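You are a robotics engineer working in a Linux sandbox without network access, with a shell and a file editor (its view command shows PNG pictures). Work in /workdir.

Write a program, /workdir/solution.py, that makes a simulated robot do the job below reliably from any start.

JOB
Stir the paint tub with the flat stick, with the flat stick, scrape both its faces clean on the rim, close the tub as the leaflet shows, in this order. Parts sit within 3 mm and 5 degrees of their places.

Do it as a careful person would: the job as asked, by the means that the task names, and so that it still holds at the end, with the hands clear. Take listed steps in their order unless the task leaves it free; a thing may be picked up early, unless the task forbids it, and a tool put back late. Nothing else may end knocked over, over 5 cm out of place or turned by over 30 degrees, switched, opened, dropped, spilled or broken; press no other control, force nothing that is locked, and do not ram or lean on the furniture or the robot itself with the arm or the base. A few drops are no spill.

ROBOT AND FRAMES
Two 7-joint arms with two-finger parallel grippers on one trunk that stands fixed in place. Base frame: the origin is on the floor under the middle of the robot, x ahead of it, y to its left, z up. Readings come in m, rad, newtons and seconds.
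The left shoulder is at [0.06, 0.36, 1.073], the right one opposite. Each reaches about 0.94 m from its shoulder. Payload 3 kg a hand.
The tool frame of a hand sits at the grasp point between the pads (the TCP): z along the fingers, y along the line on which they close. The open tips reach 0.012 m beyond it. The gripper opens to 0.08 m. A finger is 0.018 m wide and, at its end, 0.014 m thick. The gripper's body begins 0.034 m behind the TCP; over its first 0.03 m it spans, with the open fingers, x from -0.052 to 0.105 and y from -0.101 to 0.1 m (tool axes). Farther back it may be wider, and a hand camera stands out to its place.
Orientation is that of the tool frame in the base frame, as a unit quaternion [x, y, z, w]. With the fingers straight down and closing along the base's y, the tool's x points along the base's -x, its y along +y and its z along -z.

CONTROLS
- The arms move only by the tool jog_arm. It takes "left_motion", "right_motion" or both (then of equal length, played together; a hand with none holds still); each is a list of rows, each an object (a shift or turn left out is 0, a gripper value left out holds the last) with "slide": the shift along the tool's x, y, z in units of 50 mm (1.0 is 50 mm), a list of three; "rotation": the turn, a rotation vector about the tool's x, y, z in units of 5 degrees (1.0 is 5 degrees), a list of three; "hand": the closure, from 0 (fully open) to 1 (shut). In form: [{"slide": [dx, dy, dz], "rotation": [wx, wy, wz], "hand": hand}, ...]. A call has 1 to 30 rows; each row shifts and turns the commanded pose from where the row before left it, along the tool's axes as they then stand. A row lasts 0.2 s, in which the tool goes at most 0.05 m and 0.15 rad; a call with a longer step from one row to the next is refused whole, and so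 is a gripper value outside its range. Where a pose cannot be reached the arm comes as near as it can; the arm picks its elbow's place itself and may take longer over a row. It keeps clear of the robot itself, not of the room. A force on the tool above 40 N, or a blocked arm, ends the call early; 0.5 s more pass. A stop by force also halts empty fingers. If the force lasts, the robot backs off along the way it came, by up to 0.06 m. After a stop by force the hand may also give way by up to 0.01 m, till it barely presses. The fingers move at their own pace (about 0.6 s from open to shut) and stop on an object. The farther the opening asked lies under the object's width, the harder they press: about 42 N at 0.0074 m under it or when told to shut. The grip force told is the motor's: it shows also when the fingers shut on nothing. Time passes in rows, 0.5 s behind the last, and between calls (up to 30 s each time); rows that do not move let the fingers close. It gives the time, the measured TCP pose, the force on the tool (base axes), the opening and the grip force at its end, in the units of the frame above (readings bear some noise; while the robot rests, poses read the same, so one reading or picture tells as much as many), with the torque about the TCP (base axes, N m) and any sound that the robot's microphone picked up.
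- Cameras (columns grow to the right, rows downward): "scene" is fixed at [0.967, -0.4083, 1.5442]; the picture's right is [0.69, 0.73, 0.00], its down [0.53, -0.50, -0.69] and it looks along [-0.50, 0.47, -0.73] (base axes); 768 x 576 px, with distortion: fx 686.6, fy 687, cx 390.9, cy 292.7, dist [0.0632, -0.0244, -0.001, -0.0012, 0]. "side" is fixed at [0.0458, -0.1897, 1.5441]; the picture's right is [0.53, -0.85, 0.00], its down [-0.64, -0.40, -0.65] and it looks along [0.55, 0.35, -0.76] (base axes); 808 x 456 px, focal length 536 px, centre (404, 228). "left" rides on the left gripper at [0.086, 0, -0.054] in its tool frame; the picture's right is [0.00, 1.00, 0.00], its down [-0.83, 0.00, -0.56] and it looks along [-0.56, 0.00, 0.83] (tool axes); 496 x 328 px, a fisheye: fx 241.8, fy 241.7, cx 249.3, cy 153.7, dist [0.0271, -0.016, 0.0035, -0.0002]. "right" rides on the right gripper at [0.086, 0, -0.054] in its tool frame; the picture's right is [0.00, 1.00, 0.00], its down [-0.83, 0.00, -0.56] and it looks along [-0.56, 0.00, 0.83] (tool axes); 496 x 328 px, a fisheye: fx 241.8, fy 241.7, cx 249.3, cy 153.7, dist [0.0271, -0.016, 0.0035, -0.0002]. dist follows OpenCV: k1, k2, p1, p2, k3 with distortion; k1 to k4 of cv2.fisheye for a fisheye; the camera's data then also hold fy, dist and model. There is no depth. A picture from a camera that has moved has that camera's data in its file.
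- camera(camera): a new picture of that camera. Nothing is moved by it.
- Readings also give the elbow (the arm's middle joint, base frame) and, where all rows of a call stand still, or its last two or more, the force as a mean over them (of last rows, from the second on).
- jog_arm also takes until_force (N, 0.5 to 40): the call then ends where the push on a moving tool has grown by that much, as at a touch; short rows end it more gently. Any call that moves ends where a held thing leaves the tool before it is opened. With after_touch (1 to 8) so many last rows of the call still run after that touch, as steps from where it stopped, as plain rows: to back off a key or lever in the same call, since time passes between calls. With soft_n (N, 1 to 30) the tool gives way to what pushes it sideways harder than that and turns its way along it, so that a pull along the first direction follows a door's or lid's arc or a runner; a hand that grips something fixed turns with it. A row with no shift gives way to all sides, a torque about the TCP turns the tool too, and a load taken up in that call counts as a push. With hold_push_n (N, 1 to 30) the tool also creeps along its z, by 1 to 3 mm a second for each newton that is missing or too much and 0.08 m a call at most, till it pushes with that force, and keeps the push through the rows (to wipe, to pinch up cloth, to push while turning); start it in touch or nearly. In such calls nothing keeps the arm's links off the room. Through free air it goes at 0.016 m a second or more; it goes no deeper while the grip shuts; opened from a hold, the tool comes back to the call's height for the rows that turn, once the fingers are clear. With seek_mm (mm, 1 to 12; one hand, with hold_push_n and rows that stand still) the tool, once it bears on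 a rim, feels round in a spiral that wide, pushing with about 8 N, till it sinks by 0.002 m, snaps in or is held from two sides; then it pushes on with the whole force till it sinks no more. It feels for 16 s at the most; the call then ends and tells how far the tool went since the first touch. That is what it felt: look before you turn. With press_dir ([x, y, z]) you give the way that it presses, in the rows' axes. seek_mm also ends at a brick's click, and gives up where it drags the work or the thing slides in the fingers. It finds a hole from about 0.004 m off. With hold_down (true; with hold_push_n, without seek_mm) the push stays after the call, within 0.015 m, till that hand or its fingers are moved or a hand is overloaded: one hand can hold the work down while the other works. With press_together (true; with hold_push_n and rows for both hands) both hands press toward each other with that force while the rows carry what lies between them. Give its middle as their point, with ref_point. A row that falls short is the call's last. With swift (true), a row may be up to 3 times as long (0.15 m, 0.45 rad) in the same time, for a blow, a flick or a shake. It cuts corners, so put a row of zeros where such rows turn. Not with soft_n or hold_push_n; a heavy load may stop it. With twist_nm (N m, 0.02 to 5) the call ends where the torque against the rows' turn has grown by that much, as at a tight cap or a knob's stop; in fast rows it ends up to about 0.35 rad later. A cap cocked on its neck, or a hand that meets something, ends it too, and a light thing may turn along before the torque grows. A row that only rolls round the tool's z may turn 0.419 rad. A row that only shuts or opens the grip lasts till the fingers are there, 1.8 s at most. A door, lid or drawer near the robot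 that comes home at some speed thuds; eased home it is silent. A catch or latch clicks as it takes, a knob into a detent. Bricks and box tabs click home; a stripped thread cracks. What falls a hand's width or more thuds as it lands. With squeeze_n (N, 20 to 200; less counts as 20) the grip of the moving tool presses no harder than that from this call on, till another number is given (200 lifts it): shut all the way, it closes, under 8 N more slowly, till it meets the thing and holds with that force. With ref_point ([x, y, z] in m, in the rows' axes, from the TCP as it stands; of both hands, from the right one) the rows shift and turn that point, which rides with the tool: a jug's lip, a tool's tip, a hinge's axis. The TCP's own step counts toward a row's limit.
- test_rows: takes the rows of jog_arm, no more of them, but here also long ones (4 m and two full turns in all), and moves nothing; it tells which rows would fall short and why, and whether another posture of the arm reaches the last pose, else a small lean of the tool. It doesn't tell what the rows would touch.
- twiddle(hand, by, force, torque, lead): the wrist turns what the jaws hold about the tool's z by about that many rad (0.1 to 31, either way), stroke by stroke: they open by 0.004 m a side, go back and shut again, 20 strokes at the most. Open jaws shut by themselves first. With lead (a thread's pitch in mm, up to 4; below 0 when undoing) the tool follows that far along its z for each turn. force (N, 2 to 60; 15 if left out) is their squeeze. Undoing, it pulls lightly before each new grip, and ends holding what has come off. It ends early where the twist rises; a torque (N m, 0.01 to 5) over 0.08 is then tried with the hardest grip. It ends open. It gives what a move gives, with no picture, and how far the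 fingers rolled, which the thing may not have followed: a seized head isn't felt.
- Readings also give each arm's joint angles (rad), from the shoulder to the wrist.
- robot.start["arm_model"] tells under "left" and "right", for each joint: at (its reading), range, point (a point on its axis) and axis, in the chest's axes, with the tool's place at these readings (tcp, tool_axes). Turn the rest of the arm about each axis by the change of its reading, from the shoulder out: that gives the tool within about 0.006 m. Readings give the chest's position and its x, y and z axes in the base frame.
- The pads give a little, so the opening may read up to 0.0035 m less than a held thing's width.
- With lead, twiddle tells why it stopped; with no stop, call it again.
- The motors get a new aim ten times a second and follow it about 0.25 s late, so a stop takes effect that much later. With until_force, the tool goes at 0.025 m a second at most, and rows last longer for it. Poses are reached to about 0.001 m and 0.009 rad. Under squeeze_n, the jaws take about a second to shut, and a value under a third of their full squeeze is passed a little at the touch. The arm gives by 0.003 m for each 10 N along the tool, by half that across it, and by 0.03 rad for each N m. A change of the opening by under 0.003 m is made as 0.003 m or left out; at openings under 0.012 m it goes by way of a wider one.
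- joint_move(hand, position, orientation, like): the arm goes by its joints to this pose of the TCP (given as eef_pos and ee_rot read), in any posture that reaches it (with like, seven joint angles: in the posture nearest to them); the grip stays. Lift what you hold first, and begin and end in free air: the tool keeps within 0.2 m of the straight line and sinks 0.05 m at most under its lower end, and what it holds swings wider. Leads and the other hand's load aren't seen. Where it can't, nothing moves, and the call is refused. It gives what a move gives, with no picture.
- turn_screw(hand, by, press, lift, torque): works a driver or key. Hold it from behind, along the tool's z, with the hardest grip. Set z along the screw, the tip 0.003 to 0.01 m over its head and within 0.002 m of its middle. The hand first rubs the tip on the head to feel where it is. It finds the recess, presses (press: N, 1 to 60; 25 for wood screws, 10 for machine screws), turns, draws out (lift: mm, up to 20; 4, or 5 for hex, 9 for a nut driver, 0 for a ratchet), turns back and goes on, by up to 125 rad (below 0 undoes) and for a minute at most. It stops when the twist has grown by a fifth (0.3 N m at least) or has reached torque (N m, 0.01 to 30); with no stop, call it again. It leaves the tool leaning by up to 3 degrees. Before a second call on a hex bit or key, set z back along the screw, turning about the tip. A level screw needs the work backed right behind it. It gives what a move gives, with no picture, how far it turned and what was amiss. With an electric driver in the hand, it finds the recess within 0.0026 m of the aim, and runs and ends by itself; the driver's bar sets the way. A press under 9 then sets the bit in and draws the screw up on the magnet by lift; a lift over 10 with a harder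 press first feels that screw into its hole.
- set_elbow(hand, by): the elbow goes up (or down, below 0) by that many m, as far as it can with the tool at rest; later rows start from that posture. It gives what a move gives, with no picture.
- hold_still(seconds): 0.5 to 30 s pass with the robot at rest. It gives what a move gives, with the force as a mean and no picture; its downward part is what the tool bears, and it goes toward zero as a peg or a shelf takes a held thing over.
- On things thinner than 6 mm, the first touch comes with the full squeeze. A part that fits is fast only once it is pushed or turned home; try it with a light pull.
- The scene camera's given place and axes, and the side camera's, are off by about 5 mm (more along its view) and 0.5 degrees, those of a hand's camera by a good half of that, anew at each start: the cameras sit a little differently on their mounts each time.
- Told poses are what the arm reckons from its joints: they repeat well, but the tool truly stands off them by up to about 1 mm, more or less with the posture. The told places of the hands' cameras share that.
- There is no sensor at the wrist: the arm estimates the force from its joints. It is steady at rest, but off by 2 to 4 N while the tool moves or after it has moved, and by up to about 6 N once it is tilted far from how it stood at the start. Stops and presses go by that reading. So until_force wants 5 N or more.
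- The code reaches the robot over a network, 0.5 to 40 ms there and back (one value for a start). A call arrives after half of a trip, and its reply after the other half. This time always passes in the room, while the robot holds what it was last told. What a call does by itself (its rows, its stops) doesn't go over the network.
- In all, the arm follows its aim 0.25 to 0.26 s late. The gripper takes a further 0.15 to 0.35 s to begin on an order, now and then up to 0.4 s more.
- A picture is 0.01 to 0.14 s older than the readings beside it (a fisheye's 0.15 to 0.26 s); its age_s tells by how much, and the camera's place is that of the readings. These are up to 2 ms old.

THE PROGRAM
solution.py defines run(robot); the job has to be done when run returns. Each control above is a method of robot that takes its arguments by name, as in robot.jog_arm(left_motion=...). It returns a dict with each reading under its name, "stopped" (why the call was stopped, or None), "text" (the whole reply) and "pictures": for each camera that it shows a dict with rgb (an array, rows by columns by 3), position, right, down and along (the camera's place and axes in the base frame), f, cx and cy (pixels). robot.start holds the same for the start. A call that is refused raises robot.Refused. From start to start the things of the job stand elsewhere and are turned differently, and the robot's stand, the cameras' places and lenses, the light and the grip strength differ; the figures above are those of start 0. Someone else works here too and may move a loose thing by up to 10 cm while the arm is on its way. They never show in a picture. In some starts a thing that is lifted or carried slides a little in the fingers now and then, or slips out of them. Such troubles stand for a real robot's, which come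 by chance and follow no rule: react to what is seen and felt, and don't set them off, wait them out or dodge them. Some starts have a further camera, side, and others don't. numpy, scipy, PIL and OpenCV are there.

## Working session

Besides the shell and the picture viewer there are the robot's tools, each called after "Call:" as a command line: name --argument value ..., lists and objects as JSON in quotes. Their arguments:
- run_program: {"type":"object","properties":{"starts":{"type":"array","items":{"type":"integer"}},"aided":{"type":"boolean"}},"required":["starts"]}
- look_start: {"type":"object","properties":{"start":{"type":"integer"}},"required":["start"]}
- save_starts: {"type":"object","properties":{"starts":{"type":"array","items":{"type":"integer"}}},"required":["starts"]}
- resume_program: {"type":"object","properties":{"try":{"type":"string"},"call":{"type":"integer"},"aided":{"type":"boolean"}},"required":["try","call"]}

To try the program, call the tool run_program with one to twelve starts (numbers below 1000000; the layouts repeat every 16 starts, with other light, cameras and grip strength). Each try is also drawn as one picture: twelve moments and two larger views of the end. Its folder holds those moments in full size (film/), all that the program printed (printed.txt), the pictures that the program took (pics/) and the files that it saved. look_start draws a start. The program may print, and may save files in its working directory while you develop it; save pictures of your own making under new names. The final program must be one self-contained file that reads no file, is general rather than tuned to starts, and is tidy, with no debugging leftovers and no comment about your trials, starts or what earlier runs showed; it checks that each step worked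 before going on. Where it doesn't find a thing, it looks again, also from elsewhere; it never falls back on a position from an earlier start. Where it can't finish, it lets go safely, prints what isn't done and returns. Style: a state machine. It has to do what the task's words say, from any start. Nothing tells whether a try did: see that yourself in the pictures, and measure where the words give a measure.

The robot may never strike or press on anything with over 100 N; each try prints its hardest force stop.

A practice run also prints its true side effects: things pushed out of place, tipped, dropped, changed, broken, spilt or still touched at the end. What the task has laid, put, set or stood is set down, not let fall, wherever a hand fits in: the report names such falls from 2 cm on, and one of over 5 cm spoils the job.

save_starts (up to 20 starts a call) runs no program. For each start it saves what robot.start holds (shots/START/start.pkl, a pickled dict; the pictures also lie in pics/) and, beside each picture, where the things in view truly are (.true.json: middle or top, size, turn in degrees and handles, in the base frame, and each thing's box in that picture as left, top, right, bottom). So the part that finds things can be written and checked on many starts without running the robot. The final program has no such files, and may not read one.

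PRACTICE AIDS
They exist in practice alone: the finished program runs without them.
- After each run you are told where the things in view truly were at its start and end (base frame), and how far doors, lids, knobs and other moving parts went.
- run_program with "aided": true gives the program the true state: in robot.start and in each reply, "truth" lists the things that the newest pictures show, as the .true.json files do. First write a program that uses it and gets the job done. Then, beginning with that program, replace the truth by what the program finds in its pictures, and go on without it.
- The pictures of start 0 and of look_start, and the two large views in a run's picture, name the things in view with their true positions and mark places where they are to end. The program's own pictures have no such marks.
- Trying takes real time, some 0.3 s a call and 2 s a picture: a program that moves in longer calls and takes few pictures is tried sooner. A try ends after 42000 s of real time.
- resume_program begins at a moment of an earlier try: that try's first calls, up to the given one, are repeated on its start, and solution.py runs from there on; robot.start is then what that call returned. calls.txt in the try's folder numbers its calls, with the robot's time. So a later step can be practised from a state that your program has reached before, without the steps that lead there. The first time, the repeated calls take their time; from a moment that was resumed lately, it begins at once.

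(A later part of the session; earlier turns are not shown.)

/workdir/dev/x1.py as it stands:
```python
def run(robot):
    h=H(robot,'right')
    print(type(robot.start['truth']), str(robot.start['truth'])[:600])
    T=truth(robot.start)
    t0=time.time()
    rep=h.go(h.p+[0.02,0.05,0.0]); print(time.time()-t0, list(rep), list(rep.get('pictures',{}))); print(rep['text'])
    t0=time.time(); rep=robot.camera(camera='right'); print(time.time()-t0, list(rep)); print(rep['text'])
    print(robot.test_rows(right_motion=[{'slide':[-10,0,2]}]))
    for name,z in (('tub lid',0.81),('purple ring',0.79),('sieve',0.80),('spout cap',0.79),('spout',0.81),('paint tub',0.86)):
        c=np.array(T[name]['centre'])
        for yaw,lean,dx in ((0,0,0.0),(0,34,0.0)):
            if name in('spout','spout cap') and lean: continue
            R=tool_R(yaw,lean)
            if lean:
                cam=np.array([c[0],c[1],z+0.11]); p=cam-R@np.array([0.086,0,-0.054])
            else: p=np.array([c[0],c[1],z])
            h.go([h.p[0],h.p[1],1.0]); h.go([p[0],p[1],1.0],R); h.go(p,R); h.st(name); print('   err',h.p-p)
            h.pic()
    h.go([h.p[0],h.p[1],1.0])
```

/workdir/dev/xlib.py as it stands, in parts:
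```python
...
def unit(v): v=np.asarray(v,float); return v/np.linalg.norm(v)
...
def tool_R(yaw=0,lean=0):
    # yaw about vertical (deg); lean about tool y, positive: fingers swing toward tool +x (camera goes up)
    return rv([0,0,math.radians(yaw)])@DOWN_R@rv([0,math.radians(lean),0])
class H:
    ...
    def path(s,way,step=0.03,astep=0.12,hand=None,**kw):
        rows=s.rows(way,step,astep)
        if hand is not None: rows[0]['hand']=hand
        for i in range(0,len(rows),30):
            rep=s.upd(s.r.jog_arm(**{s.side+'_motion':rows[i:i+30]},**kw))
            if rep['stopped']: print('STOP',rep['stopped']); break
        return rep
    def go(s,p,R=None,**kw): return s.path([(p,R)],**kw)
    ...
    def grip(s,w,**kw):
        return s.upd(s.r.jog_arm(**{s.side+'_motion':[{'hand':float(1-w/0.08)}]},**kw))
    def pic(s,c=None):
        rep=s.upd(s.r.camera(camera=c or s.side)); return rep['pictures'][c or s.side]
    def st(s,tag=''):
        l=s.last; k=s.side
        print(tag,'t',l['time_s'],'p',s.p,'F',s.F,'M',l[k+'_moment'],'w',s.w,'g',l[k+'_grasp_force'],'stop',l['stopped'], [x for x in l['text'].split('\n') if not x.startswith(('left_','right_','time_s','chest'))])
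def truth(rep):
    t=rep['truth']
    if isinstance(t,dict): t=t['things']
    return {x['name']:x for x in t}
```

Call:
run_program --starts '[6]' --aided true

```text
start 6: the program crashed; ended at 6 s after 7 calls; force stops 0; side effects: none; picture: runs/003_start6/film.png
truly, at the start (base frame, m): flat stick middle [0.785, 0.066, 0.849], turned -84.0 degrees; paint tub middle [0.61, 0.018, 0.786], turned 0.0 degrees; purple ring middle [0.473, 0.012, 0.746], turned -171.0 degrees; sieve middle [0.549, 0.163, 0.755], turned -96.0 degrees; tub lid middle [0.563, -0.122, 0.76], turned -63.0 degrees; spout middle [0.778, -0.113, 0.76], turned 31.0 degrees; spout cap middle [0.775, 0.164, 0.748], turned 142.0 degrees; leaflet middle [0.564, 0.309, 0.873], turned 2.0 degrees; yellow ring middle [0.425, 0.133, 0.746], turned 0.0 degrees; green ring middle [0.385, 0.053, 0.746], turned 0.0 degrees; drip glass middle [0.787, 0.049, 0.79], turned 6.0 degrees
truly, at the end (base frame, m): flat stick middle [0.785, 0.066, 0.849], turned -84.0 degrees; paint tub middle [0.61, 0.018, 0.786], turned 0.0 degrees; purple ring middle [0.473, 0.012, 0.746], turned -171.0 degrees; sieve middle [0.549, 0.163, 0.755], turned -96.0 degrees; tub lid middle [0.563, -0.122, 0.76], turned -63.0 degrees; spout middle [0.778, -0.113, 0.76], turned 31.0 degrees; spout cap middle [0.775, 0.164, 0.748], turned 142.0 degrees; leaflet middle [0.564, 0.309, 0.873], turned 2.0 degrees; green ring middle [0.385, 0.053, 0.746], turned 0.0 degrees; drip glass middle [0.787, 0.049, 0.79], turned 6.0 degrees; yellow ring middle [0.425, 0.133, 0.746], turned 0.0 degrees
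rom here)', 'right hand would fall short': 'row 1 (row 1: the arm is stretched; short by 0.316 m and 0.0 rad; no clear posture reaches the last pose from here)', 'truth': [{'name': 'flat stick', 'centre': [0.785, 0.066, 0.849], 'size': [0.2, 0.025, 0.002], 'yaw': -84.0, 'tilt': 76, 'foot_top_z': [0.752, 0.946]}, {'name': 'paint tub', 'centre': [0.61, 0.018, 0.786], 'size': [0.1, 0.1, 0.08], 'yaw': 0.0, 'tilt': 0, 'foot_top_z': [0.746, 0.826]}, {'name': 'purple ring', 'centre': [0.473, 0.012, 0.746], 'size': [0.048, 0.048, 0.013], 'yaw': -171.0, 'tilt': 0, 'foot_top_z': [0.74, 0.753]}, {'name': 'sieve', 'centre': [0.549, 0.163, 0.755], 'size': [0.03, 0.03, 0.03], 'yaw': -96.0, 'tilt': 0, 'foot_top_z': [0.74, 0.77]}, {'name': 'tub lid', 'centre': [0.563, -0.122, 0.76], 'size': [0.109, 0.109, 0.041], 'yaw': -63.0, 'tilt': 0, 'foot_top_z': [0.74, 0.781]}, {'name': 'spout', 'centre': [0.778, -0.113, 0.76], 'size': [0.041, 0.041, 0.051], 'yaw': 31.0, 'tilt': 90, 'foot_top_z': [0.74, 0.781]}, {'name': 'spout cap', 'centre': [0.775, 0.164, 0.748], 'size': [0.017, 0.017, 0.021], 'yaw': 142.0, 'tilt': 90, 'foot_top_z': [0.74, 0.757]}, {'name': 'leaflet', 'centre': [0.564, 0.309, 0.873], 'size': [0.42, 0.193, 0.265], 'yaw': 2.0, 'tilt': 0, 'foot_top_z': [0.74, 1.005]}, {'name': 'yellow ring', 'centre': [0.425, 0.133, 0.746], 'size': [0.048, 0.048, 0.013], 'yaw': 0.0, 'tilt': 0, 'foot_top_z': [0.74, 0.753]}, {'name': 'green ring', 'centre': [0.385, 0.053, 0.746], 'size': [0.048, 0.048, 0.013], 'yaw': 0.0, 'tilt': 0, 'foot_top_z': [0.74, 0.753]}, {'name': 'drip glass', 'centre': [0.787, 0.049, 0.79], 'size': [0.048, 0.048, 0.1], 'yaw': 6.0, 'tilt': 0, 'foot_top_z': [0.74, 0.84]}], 'pictures': {}}
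tub lid t 5.9 p [ 0.5628 -0.1214  0.8098] F [-0.5 -0.5 -0.3] M [0.01, 0.01, 0.16] w 0.08 g 0.1 stop None ["right joints allow a turn about the tool's z of: [2.269, -4.712]"]
   err [-0.0002  0.0006 -0.0002]
Traceback (most recent call last):
  File "solution.py", line 72, in run
    h.go([h.p[0],h.p[1],1.0]); h.go([p[0],p[1],1.0],R); h.go(p,R); h.st(name); print('   err',h.p-p)
          ^^^
  File "solution.py", line 16, in p
    def p(s): return np.array(s.last[s.side+'_eef_pos'])
                              ~~~~~~^^^^^^^^^^^^^^^^^^^
KeyError: 'right_eef_pos'
```

```bash
cd /workdir; ls -R runs/003_start6 | head -40; cut -c1-400 runs/003_start6/printed.txt | head -50; cat runs/003_start6/calls.txt | cut -c1-200
```

```text
runs/003_start6:
calls.txt
film
film.png
pics
printed.txt
solution.py

runs/003_start6/film:
00_0s.png
01_0s.png
02_0s.png
03_6s.png
04_6s.png
05_6s.png
06_6s.png
07_6s.png
08_6s.png
09_6s.png
10_6s.png
11_6s.png

runs/003_start6/pics:
000_left.json
000_left.png
000_right.json
000_right.png
000_scene.json
000_scene.png
000_side.json
000_side.png
002_right.json
002_right.png
008_right.json
008_right.png
<class 'list'> [{'name': 'flat stick', 'centre': [0.785, 0.066, 0.849], 'size': [0.2, 0.025, 0.002], 'yaw': -84.0, 'tilt': 76, 'foot_top_z': [0.752, 0.946]}, {'name': 'paint tub', 'centre': [0.61, 0.018, 0.786], 'size': [0.1, 0.1, 0.08], 'yaw': 0.0, 'tilt': 0, 'foot_top_z': [0.746, 0.826]}, {'name': 'purple ring', 'centre': [0.473, 0.012, 0.746], 'size': [0.048, 0.048, 0.013], 'yaw': -171.0, 'tilt
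0.6577894687652588 ['stopped', 'text', 'time_s', 'left_eef_pos', 'left_ee_rot', 'left_force', 'left_moment', 'left_width', 'left_grasp_force', 'left_joint angles', 'left_elbow', 'right_eef_pos', 'right_ee_rot', 'right_force', 'right_moment', 'right_width', 'right_grasp_force', 'right_joint angles', 'right_elbow', "right joints allow a turn about the tool's z of", 'chest position', 'chest axes', 't
time_s: 1.0
left_eef_pos: [0.5598, 0.2409, 1.0567]
left_ee_rot: [0.0, 1.0, 0.001, 0.0]
left_force: [0.1, -0.7, 0.2]
left_moment: [0.09, 0.07, 0.03]
left_width: 0.08
left_grasp_force: 0.0
left_joint angles: [0.108, -0.084, 0.124, 2.206, 0.01, 1.019, 0.225]
left_elbow: [0.1139, 0.344, 1.3949]
right_eef_pos: [0.646, -0.2532, 1.0891]
right_ee_rot: [0.001, 1.0, -0.001, 0.0]
right_force: [0.2, -1.3, -1.5]
right_moment: [0.06, 0.07, 0.0]
right_width: 0.08
right_grasp_force: 0.1
right_joint angles: [0.105, 0.133, 0.08, 1.854, -0.014, 1.155, 0.192]
right_elbow: [0.1819, -0.3411, 1.3751]
right joints allow a turn about the tool's z of: [1.92, -3.84]
chest position: [-0.0002, -0.0002, 1.0729]
chest axes: [[1.0, 0.0, 0.0001], [0.0, 1.0, 0.0001], [-0.0001, -0.0001, 1.0]]
0.5531535148620605 ['stopped', 'text', 'taken', 'truth', 'pictures']
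taken
{'stopped': None, 'text': 'right hand would fall short: row 1 (row 1: the arm is stretched; short by 0.316 m and 0.0 rad; no clear posture reaches the last pose from here)', 'right hand would fall short': 'row 1 (row 1: the arm is stretched; short by 0.316 m and 0.0 rad; no clear posture reaches the last pose from here)', 'truth': [{'name': 'flat stick', 'centre': [0.785, 0.066, 0.849], 'size': [0
tub lid t 5.9 p [ 0.5628 -0.1214  0.8098] F [-0.5 -0.5 -0.3] M [0.01, 0.01, 0.16] w 0.08 g 0.1 stop None ["right joints allow a turn about the tool's z of: [2.269, -4.712]"]
   err [-0.0002  0.0006 -0.0002]
Traceback (most recent call last):
  File "solution.py", line 72, in run
    h.go([h.p[0],h.p[1],1.0]); h.go([p[0],p[1],1.0],R); h.go(p,R); h.st(name); print('   err',h.p-p)
          ^^^
  File "solution.py", line 16, in p
    def p(s): return np.array(s.last[s.side+'_eef_pos'])
                              ~~~~~~^^^^^^^^^^^^^^^^^^^
KeyError: 'right_eef_pos'
1 1.0 s jog_arm
2 1.0 s camera
3 1.1 s test_rows
4 2.2 s jog_arm
5 4.0 s jog_arm
6 5.9 s jog_arm
7 6.0 s camera
```

```bash
cd /workdir; sed -i "s/rep=s.upd(s.r.camera(camera=c or s.side)); return/rep=s.r.camera(camera=c or s.side); s.seen=rep; return/" dev/xlib.py; sed -i "/print(type(robot.start/d; /test_rows/d; s/; print(rep\['text'\])//" dev/x1.py; cat dev/xlib.py dev/x1.py > solution.py
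```

```text
(no output)
```

Call:
run_program --starts '[6]' --aided true

```text
start 6: the program ran to its end; ended at 49 s after 43 calls; force stops 0; side effects: none; picture: runs/004_start6/film.png
truly, at the start (base frame, m): flat stick middle [0.785, 0.066, 0.849], turned -84.0 degrees; paint tub middle [0.61, 0.018, 0.786], turned 0.0 degrees; purple ring middle [0.473, 0.012, 0.746], turned -171.0 degrees; sieve middle [0.549, 0.163, 0.755], turned -96.0 degrees; tub lid middle [0.563, -0.122, 0.76], turned -63.0 degrees; spout middle [0.778, -0.113, 0.76], turned 31.0 degrees; spout cap middle [0.775, 0.164, 0.748], turned 142.0 degrees; leaflet middle [0.564, 0.309, 0.873], turned 2.0 degrees; yellow ring middle [0.425, 0.133, 0.746], turned 0.0 degrees; green ring middle [0.385, 0.053, 0.746], turned 0.0 degrees; drip glass middle [0.787, 0.049, 0.79], turned 6.0 degrees
truly, at the end (base frame, m): flat stick middle [0.785, 0.066, 0.849], turned -84.0 degrees; paint tub middle [0.609, 0.017, 0.786], turned 1.0 degrees; purple ring middle [0.473, 0.012, 0.746], turned -171.0 degrees; sieve middle [0.549, 0.163, 0.755], turned -96.0 degrees; tub lid middle [0.663, -0.123, 0.76], turned -54.0 degrees; spout middle [0.778, -0.113, 0.76], turned 31.0 degrees; spout cap middle [0.775, 0.164, 0.748], turned 142.0 degrees; drip glass middle [0.787, 0.049, 0.79], turned 6.0 degrees; leaflet middle [0.564, 0.309, 0.873], turned 2.0 degrees; yellow ring middle [0.425, 0.133, 0.746], turned 0.0 degrees; green ring middle [0.385, 0.053, 0.746], turned 0.0 degrees

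   err [-0.0009  0.0001  0.0003]
tub lid t 11.3 p [ 0.6039 -0.121   0.8277] F [-0.2 -1.1 -1.4] M [0.1, 0.24, 0.03] w 0.08 g 0.1 stop None ["right joints allow a turn about the tool's z of: [1.92, -4.538]"]
   err [-0.00020081  0.001       0.00055862]
purple ring t 17.2 p [0.4731 0.0129 0.7893] F [ 0.2 -1.1 -0.2] M [-0.01, 0.12, -0.03] w 0.08 g 0.0 stop None ["right joints allow a turn about the tool's z of: [2.094, -5.061]"]
   err [ 0.0001  0.0009 -0.0007]
purple ring t 23.1 p [0.5144 0.0123 0.8075] F [ 0.1  0.7 -0.3] M [-0.13, 0.06, 0.14] w 0.08 g 0.0 stop None ["right joints allow a turn about the tool's z of: [1.745, -4.712]"]
   err [0.00029919 0.0003     0.00035862]
sieve t 27.5 p [0.5357 0.0849 0.9703] F [  2.9 -14.7  -3.6] M [1.27, 0.52, -0.75] w 0.08 g 0.0 stop None ['right hand out of reach, approached as far as the arm can: row 2 (row 2: the arm would meet the other arm; short by 0.025 m and 0.035 rad)', "right joints allow a turn about the tool's z of: [0.0, -1.222]"]
   err [-0.0133 -0.0781  0.1703]
sieve t 29.8 p [0.5357 0.0852 0.9709] F [  2.6 -15.2  -4.1] M [1.23, 0.56, -0.83] w 0.08 g 0.0 stop None ['right hand out of reach, approached as far as the arm can: row 1 (row 1: the arm would meet the other arm; short by 0.026 m and 0.035 rad)', "right joints allow a turn about the tool's z of: [0.0, -1.047]"]
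   err [-0.05440081 -0.0778      0.15375862]
spout cap t 32.1 p [0.536  0.0851 0.9711] F [  2.2 -15.2  -4.3] M [1.19, 0.56, -0.8] w 0.08 g 0.0 stop None ['right hand out of reach, approached as far as the arm can: row 1 (row 1: the arm would meet the other arm; short by 0.028 m and 0.035 rad)', "right joints allow a turn about the tool's z of: [0.0, -0.349]"]
   err [-0.239  -0.0789  0.1811]
spout t 37.8 p [ 0.7778 -0.1146  0.8095] F [ 0.5 -1.2 -0.1] M [0.0, 0.11, -0.03] w 0.08 g 0.1 stop None ["right joints allow a turn about the tool's z of: [1.92, -4.363]"]
   err [-0.0002 -0.0016 -0.0005]
paint tub t 43.5 p [0.6095 0.019  0.8601] F [-0.3 -0.5 -0.5] M [0.06, -0.04, 0.13] w 0.08 g 0.0 stop None ["right joints allow a turn about the tool's z of: [1.92, -4.712]"]
   err [-5.e-04  1.e-03  1.e-04]
paint tub t 48.2 p [0.6473 0.0166 0.9008] F [ 0.5 -1.4 -1.4] M [0.16, 0.18, -0.08] w 0.08 g 0.1 stop None ['right hand out of reach, approached as far as the arm can: row 5 (row 5: the arm is stretched; short by 0.025 m and 0.017 rad)', "right joints allow a turn about the tool's z of: [1.571, -4.189]"]
   err [-0.00380081 -0.0014      0.02365862]
```

```bash
cd /workdir; cat > dev/mont.py <<'EOF'
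import sys,cv2,numpy as np,os
out=sys.argv[1]; cols=int(sys.argv[2]); sc=float(sys.argv[3]); fs=sys.argv[4:]
ims=[]
for f in fs:
    im=cv2.imread(f); im=cv2.resize(im,None,fx=sc,fy=sc,interpolation=cv2.INTER_CUBIC if sc>1 else cv2.INTER_AREA)
    cv2.putText(im,os.path.basename(f)[:-4],(5,18),0,0.55,(0,255,0),1); ims.append(im)
h=max(i.shape[0] for i in ims); w=max(i.shape[1] for i in ims)
rows=(len(ims)+cols-1)//cols
M=np.zeros((rows*h,cols*w,3),np.uint8)
for k,im in enumerate(ims): M[k//cols*h:k//cols*h+im.shape[0],k%cols*w:k%cols*w+im.shape[1]]=im
cv2.imwrite(out,M)
EOF
ls runs/004_start6/pics/*.png; python3 dev/mont.py my/m.png 3 1.0 $(ls runs/004_start6/pics/*_right.png | tail -n +3)
```

```text
runs/004_start6/pics/000_left.png
runs/004_start6/pics/000_right.png
runs/004_start6/pics/000_scene.png
runs/004_start6/pics/000_side.png
runs/004_start6/pics/002_right.png
runs/004_start6/pics/007_right.png
runs/004_start6/pics/012_right.png
runs/004_start6/pics/017_right.png
runs/004_start6/pics/022_right.png
runs/004_start6/pics/026_right.png
runs/004_start6/pics/031_right.png
runs/004_start6/pics/035_right.png
runs/004_start6/pics/040_right.png
runs/004_start6/pics/045_right.png
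runs/004_start6/pics/050_right.png
```

View /workdir/my/m.png

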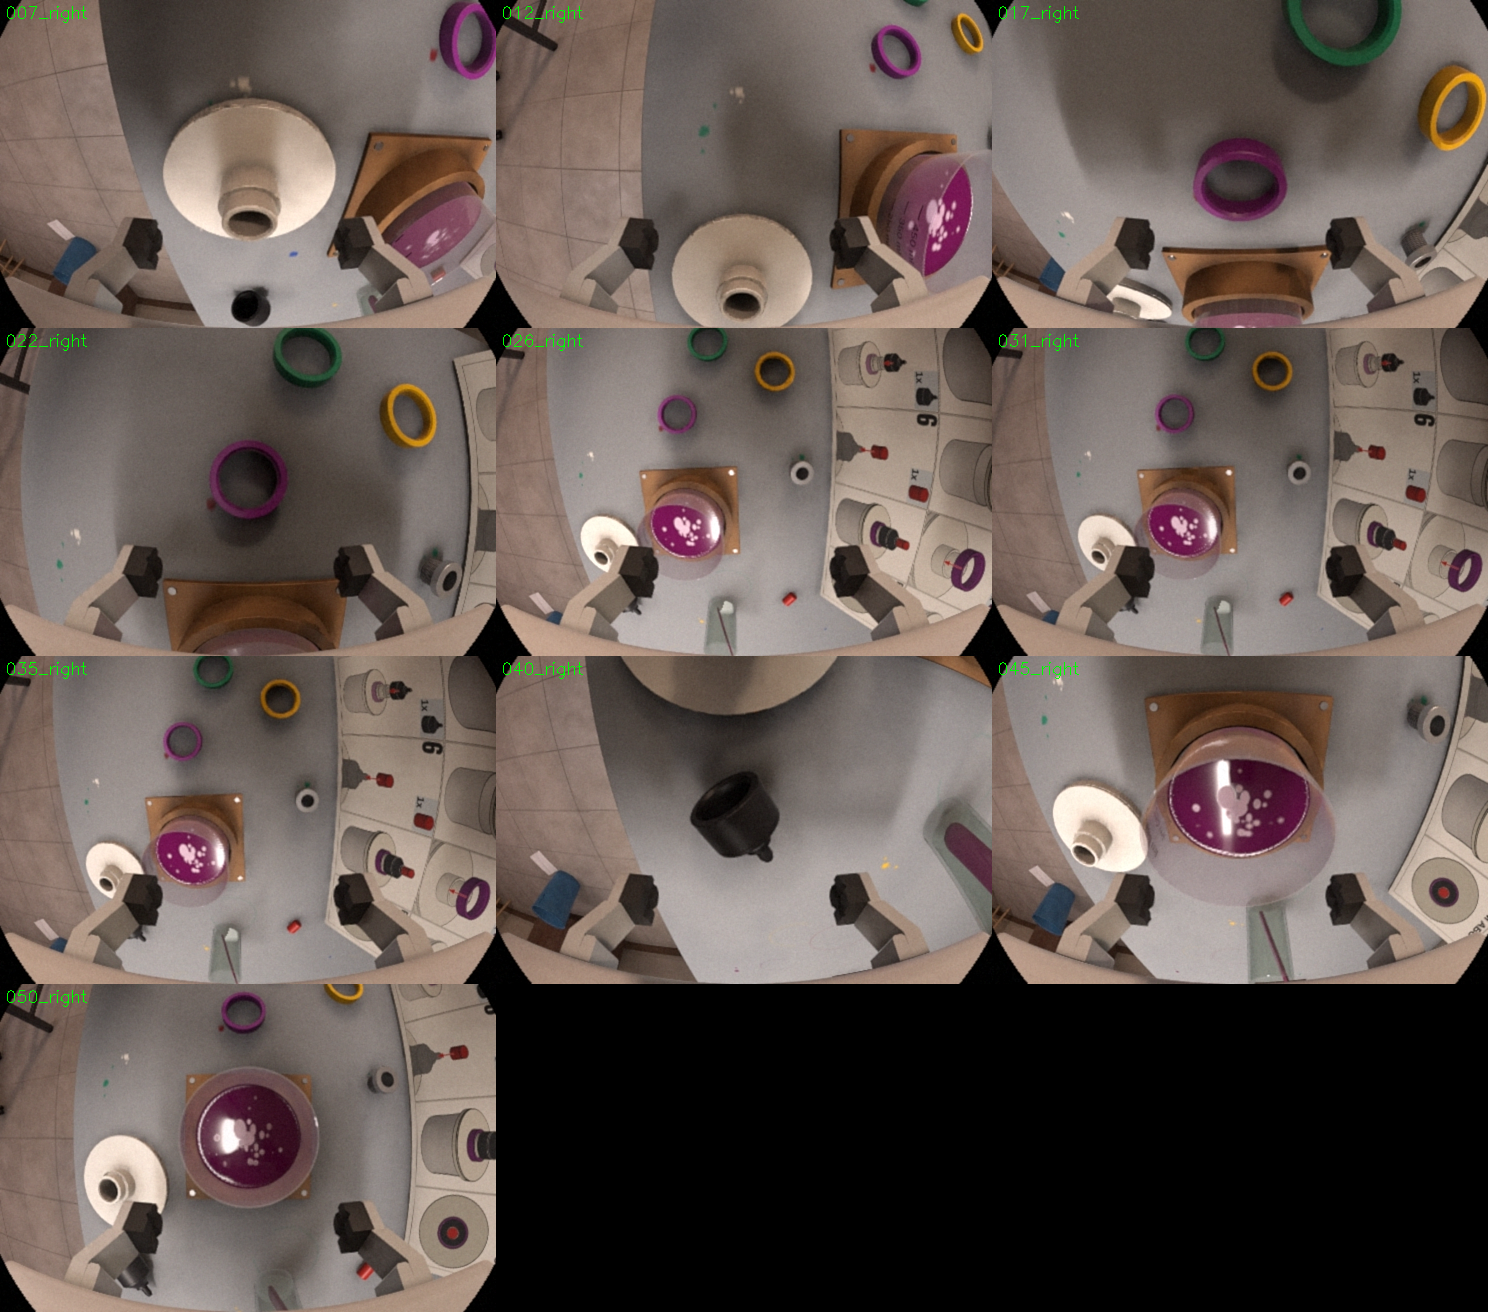

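View /workdir/runs/004_start6/film.png

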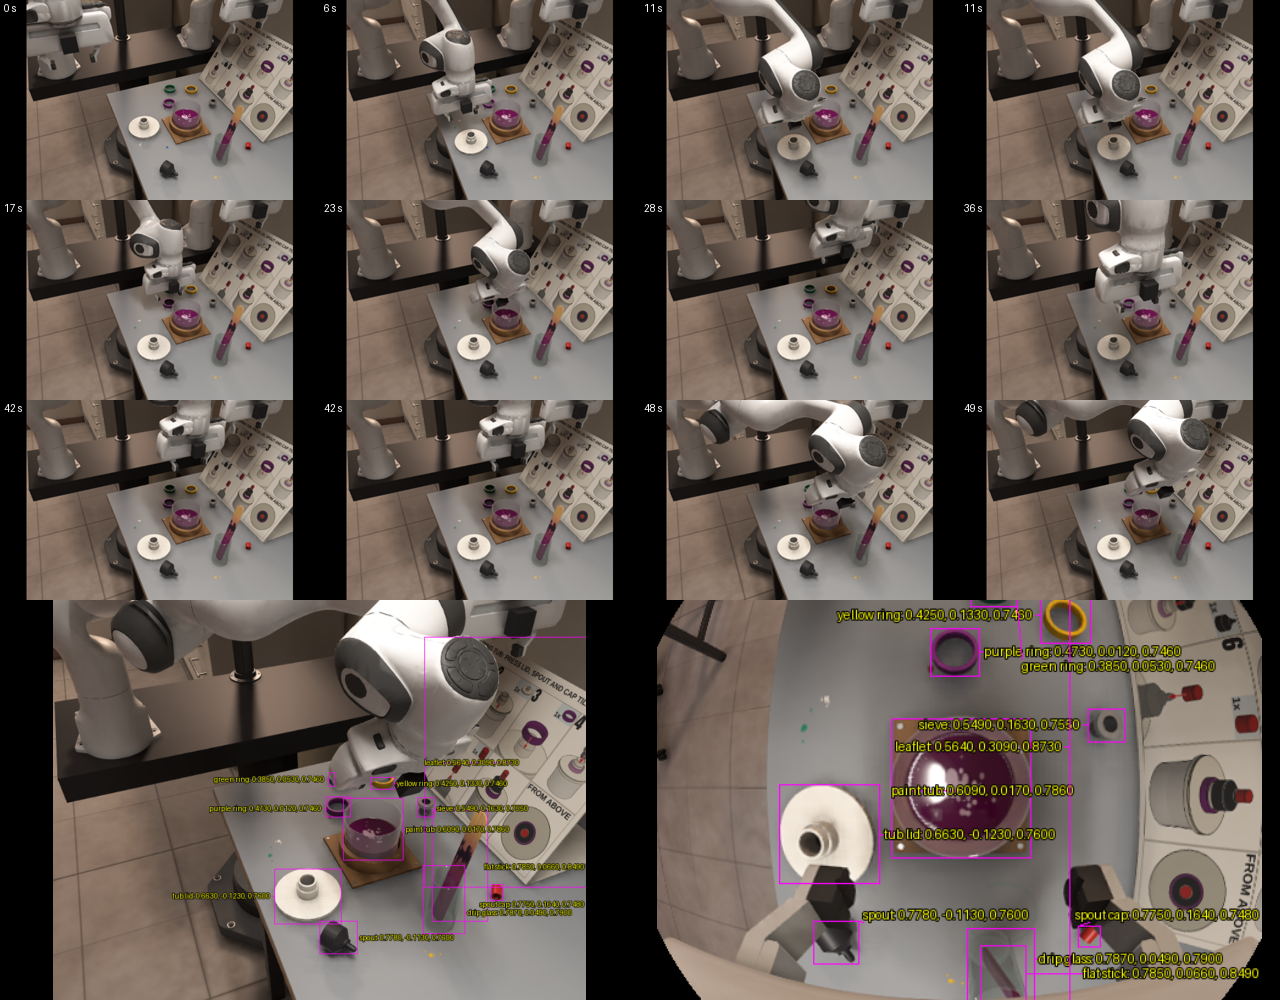

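```bash
cd /workdir; cat > dev/x2.py <<'EOF'
def frame(z,y):
    z=unit(z); y=unit(y-z*(y@z)); return np.column_stack([np.cross(y,z),y,z])
def run(robot):
    h=H(robot,'right'); l=H(robot,'left')
    T=truth(robot.start)
    l.go([0.30,0.38,1.25]); l.st('left'); print(l.last['left_joint angles'])
    s=T['flat stick']; az=math.radians(s['yaw']+180); t=math.radians(s['tilt'])
    u=np.array([math.cos(az)*math.cos(t),math.sin(az)*math.cos(t),math.sin(t)])
    R=frame(-u,np.array([math.cos(az),math.sin(az),0]))
    g=np.array(s['centre'])+u*0.082
    h.go(g+u*0.08,R); h.pic(); h.go(g+u*0.03,R); h.pic(); h.go(g,R); h.pic(); h.grip(0); h.st('grip'); h.pic()
    h.go(g+u*0.02,step=0.01); h.st('up'); h.go(g+u*0.11,step=0.02); h.st('out'); h.pic(); h.pic('scene'); print(truth(h.seen)['flat stick'])
    c=np.array(T['paint tub']['centre']); L=0.182
    R=tool_R(0,0)
    h.go([c[0],c[1],0.86+L],R); h.st('over'); h.pic(); h.pic('scene'); print(truth(h.seen)['flat stick'])
    z=0.756+L
    h.go([c[0],c[1],z],R,step=0.015); h.st('in'); h.pic(); h.pic('scene'); print(truth(h.seen)['flat stick'])
    r=0.026
    for k in range(6):
        way=[([c[0]+r*math.cos(a),c[1]+r*math.sin(a),z],R) for a in np.linspace(0,4*math.pi,29)]
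        h.path(way); h.st('stir'); h.pic(); h.pic('scene'); print(truth(h.seen)['flat stick'],truth(h.seen)['paint tub'])
    h.go([c[0],c[1],z],R); h.go([c[0],c[1],0.80+L],R,step=0.015); h.pic(); h.pic('scene'); h.pic('side')
EOF
cat dev/xlib.py dev/x2.py > solution.py
```

```text
(no output)
```

Call:
run_program --starts '[9]' --aided true

```text
start 9: the program ran to its end; ended at 56 s after 42 calls; force stops 0; side effects: none; picture: runs/005_start9/film.png
truly, at the start (base frame, m): flat stick middle [0.671, 0.126, 0.849], turned -105.0 degrees; paint tub middle [0.51, 0.018, 0.786], turned 0.0 degrees; purple ring middle [0.57, 0.148, 0.746], turned -111.0 degrees; sieve middle [0.466, 0.178, 0.755], turned 77.0 degrees; tub lid middle [0.48, -0.134, 0.76], turned 92.0 degrees; spout middle [0.707, -0.015, 0.76], turned -72.0 degrees; spout cap middle [0.65, -0.033, 0.748], turned 78.0 degrees; leaflet middle [0.57, 0.342, 0.873], turned -9.0 degrees; drip glass middle [0.667, 0.109, 0.79], turned -15.0 degrees; yellow ring middle [0.325, 0.133, 0.746], turned 0.0 degrees
truly, at the end (base frame, m): flat stick middle [0.671, 0.126, 0.849], turned -105.0 degrees; paint tub middle [0.51, 0.018, 0.786], turned 0.0 degrees; purple ring middle [0.57, 0.148, 0.746], turned -111.0 degrees; sieve middle [0.466, 0.178, 0.755], turned 77.0 degrees; tub lid middle [0.48, -0.134, 0.76], turned 92.0 degrees; spout middle [0.707, -0.015, 0.76], turned -72.0 degrees; spout cap middle [0.65, -0.033, 0.748], turned 78.0 degrees; drip glass middle [0.667, 0.109, 0.79], turned -15.0 degrees; yellow ring middle [0.325, 0.133, 0.746], turned 0.0 degrees; green ring middle [0.285, 0.053, 0.746], turned 0.0 degrees; leaflet middle [0.57, 0.342,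 0.873], turned -9.0 degrees
me': 'flat stick', 'centre': [0.671, 0.126, 0.849], 'size': [0.2, 0.025, 0.002], 'yaw': -105.0, 'tilt': 76, 'foot_top_z': [0.752, 0.946]} {'name': 'paint tub', 'centre': [0.51, 0.018, 0.786], 'size': [0.1, 0.1, 0.08], 'yaw': 0.0, 'tilt': 0, 'foot_top_z': [0.746, 0.826]}
stir t 27.5 p [0.5357 0.0179 0.9382] F [-0.9  0.1 -0.2] M [-0.08, -0.24, 0.08] w 0.0 g 23.1 stop None ["right joints allow a turn about the tool's z of: [1.396, -4.887]"]
{'name': 'flat stick', 'centre': [0.671, 0.126, 0.849], 'size': [0.2, 0.025, 0.002], 'yaw': -105.0, 'tilt': 76, 'foot_top_z': [0.752, 0.946]} {'name': 'paint tub', 'centre': [0.51, 0.018, 0.786], 'size': [0.1, 0.1, 0.08], 'yaw': 0.0, 'tilt': 0, 'foot_top_z': [0.746, 0.826]}
stir t 34.0 p [0.5362 0.0182 0.9375] F [-1.5  0.9  0.4] M [-0.17, -0.13, 0.04] w 0.0 g 22.9 stop None ["right joints allow a turn about the tool's z of: [1.396, -4.887]"]
{'name': 'flat stick', 'centre': [0.671, 0.126, 0.849], 'size': [0.2, 0.025, 0.002], 'yaw': -105.0, 'tilt': 76, 'foot_top_z': [0.752, 0.946]} {'name': 'paint tub', 'centre': [0.51, 0.018, 0.786], 'size': [0.1, 0.1, 0.08], 'yaw': 0.0, 'tilt': 0, 'foot_top_z': [0.746, 0.826]}
stir t 40.4 p [0.5359 0.0176 0.9379] F [-0.7 -0.3 -1.3] M [-0.04, -0.12, 0.03] w 0.0 g 22.4 stop None ["right joints allow a turn about the tool's z of: [1.396, -4.887]"]
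{'name': 'flat stick', 'centre': [0.671, 0.126, 0.849], 'size': [0.2, 0.025, 0.002], 'yaw': -105.0, 'tilt': 76, 'foot_top_z': [0.752, 0.946]} {'name': 'paint tub', 'centre': [0.51, 0.018, 0.786], 'size': [0.1, 0.1, 0.08], 'yaw': 0.0, 'tilt': 0, 'foot_top_z': [0.746, 0.826]}
stir t 46.8 p [0.5361 0.018  0.938 ] F [-0.1 -0.2  0.8] M [-0.14, -0.1, 0.02] w 0.0 g 22.5 stop None ["right joints allow a turn about the tool's z of: [1.396, -4.887]"]
{'name': 'flat stick', 'centre': [0.671, 0.126, 0.849], 'size': [0.2, 0.025, 0.002], 'yaw': -105.0, 'tilt': 76, 'foot_top_z': [0.752, 0.946]} {'name': 'paint tub', 'centre': [0.51, 0.018, 0.786], 'size': [0.1, 0.1, 0.08], 'yaw': 0.0, 'tilt': 0, 'foot_top_z': [0.746, 0.826]}
stir t 53.3 p [0.5355 0.0188 0.9387] F [-1.   0.9  1.3] M [-0.06, -0.18, 0.03] w 0.0 g 22.8 stop None ["right joints allow a turn about the tool's z of: [1.396, -4.887]"]
{'name': 'flat stick', 'centre': [0.671, 0.126, 0.849], 'size': [0.2, 0.025, 0.002], 'yaw': -105.0, 'tilt': 76, 'foot_top_z': [0.752, 0.946]} {'name': 'paint tub', 'centre': [0.51, 0.018, 0.786], 'size': [0.1, 0.1, 0.08], 'yaw': 0.0, 'tilt': 0, 'foot_top_z': [0.746, 0.826]}
```

```bash
cd /workdir; d=runs/005_start9; head -8 $d/printed.txt | cut -c1-250; python3 dev/mont.py my/m.png 3 1.0 $(ls $d/pics/*_right.png | sed -n 2,7p)
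```

```text
left t 2.6 p [0.3002 0.3795 1.2491] F [ 1.  -1.4 -0.3] M [0.05, -0.05, 0.08] w 0.0799 g 0.1 stop None ["left joints allow a turn about the tool's z of: [5.061, -3.665]"]
[0.012, -0.979, -0.049, 2.402, -0.038, 1.716, -0.021]
grip t 8.8 p [0.6582 0.1    1.0196] F [1.4 1.6 0.7] M [-0.24, 0.03, 0.0] w 0.0 g 22.9 stop None ["right joints allow a turn about the tool's z of: [1.222, -4.538]"]
up t 9.6 p [0.6583 0.102  1.0151] F [ 1.1 -0.2  1.7] M [-0.08, 0.07, 0.08] w 0.0 g 22.4 stop None ['right hand out of reach, approached as far as the arm can: row 1 (row 1: the arm is stretched; short by 0.006 m and 0.0 rad)', "right joints allow a t
out t 10.4 p [0.658  0.1019 1.0154] F [1.1 0.  1.4] M [-0.13, 0.0, 0.03] w 0.0 g 22.4 stop None ['right hand out of reach, approached as far as the arm can: row 1 (row 1: the arm is stretched; short by 0.019 m and 0.0 rad)', "right joints allow a tur
{'name': 'flat stick', 'centre': [0.671, 0.126, 0.849], 'size': [0.2, 0.025, 0.002], 'yaw': -105.0, 'tilt': 76, 'foot_top_z': [0.752, 0.946]}
over t 12.6 p [0.5108 0.0176 1.0412] F [ 0.   0.9 -0.3] M [-0.18, -0.08, 0.05] w 0.0 g 23.3 stop None ["right joints allow a turn about the tool's z of: [1.396, -4.363]"]
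{'name': 'flat stick', 'centre': [0.671, 0.126, 0.849], 'size': [0.2, 0.025, 0.002], 'yaw': -105.0, 'tilt': 76, 'foot_top_z': [0.752, 0.946]}
```

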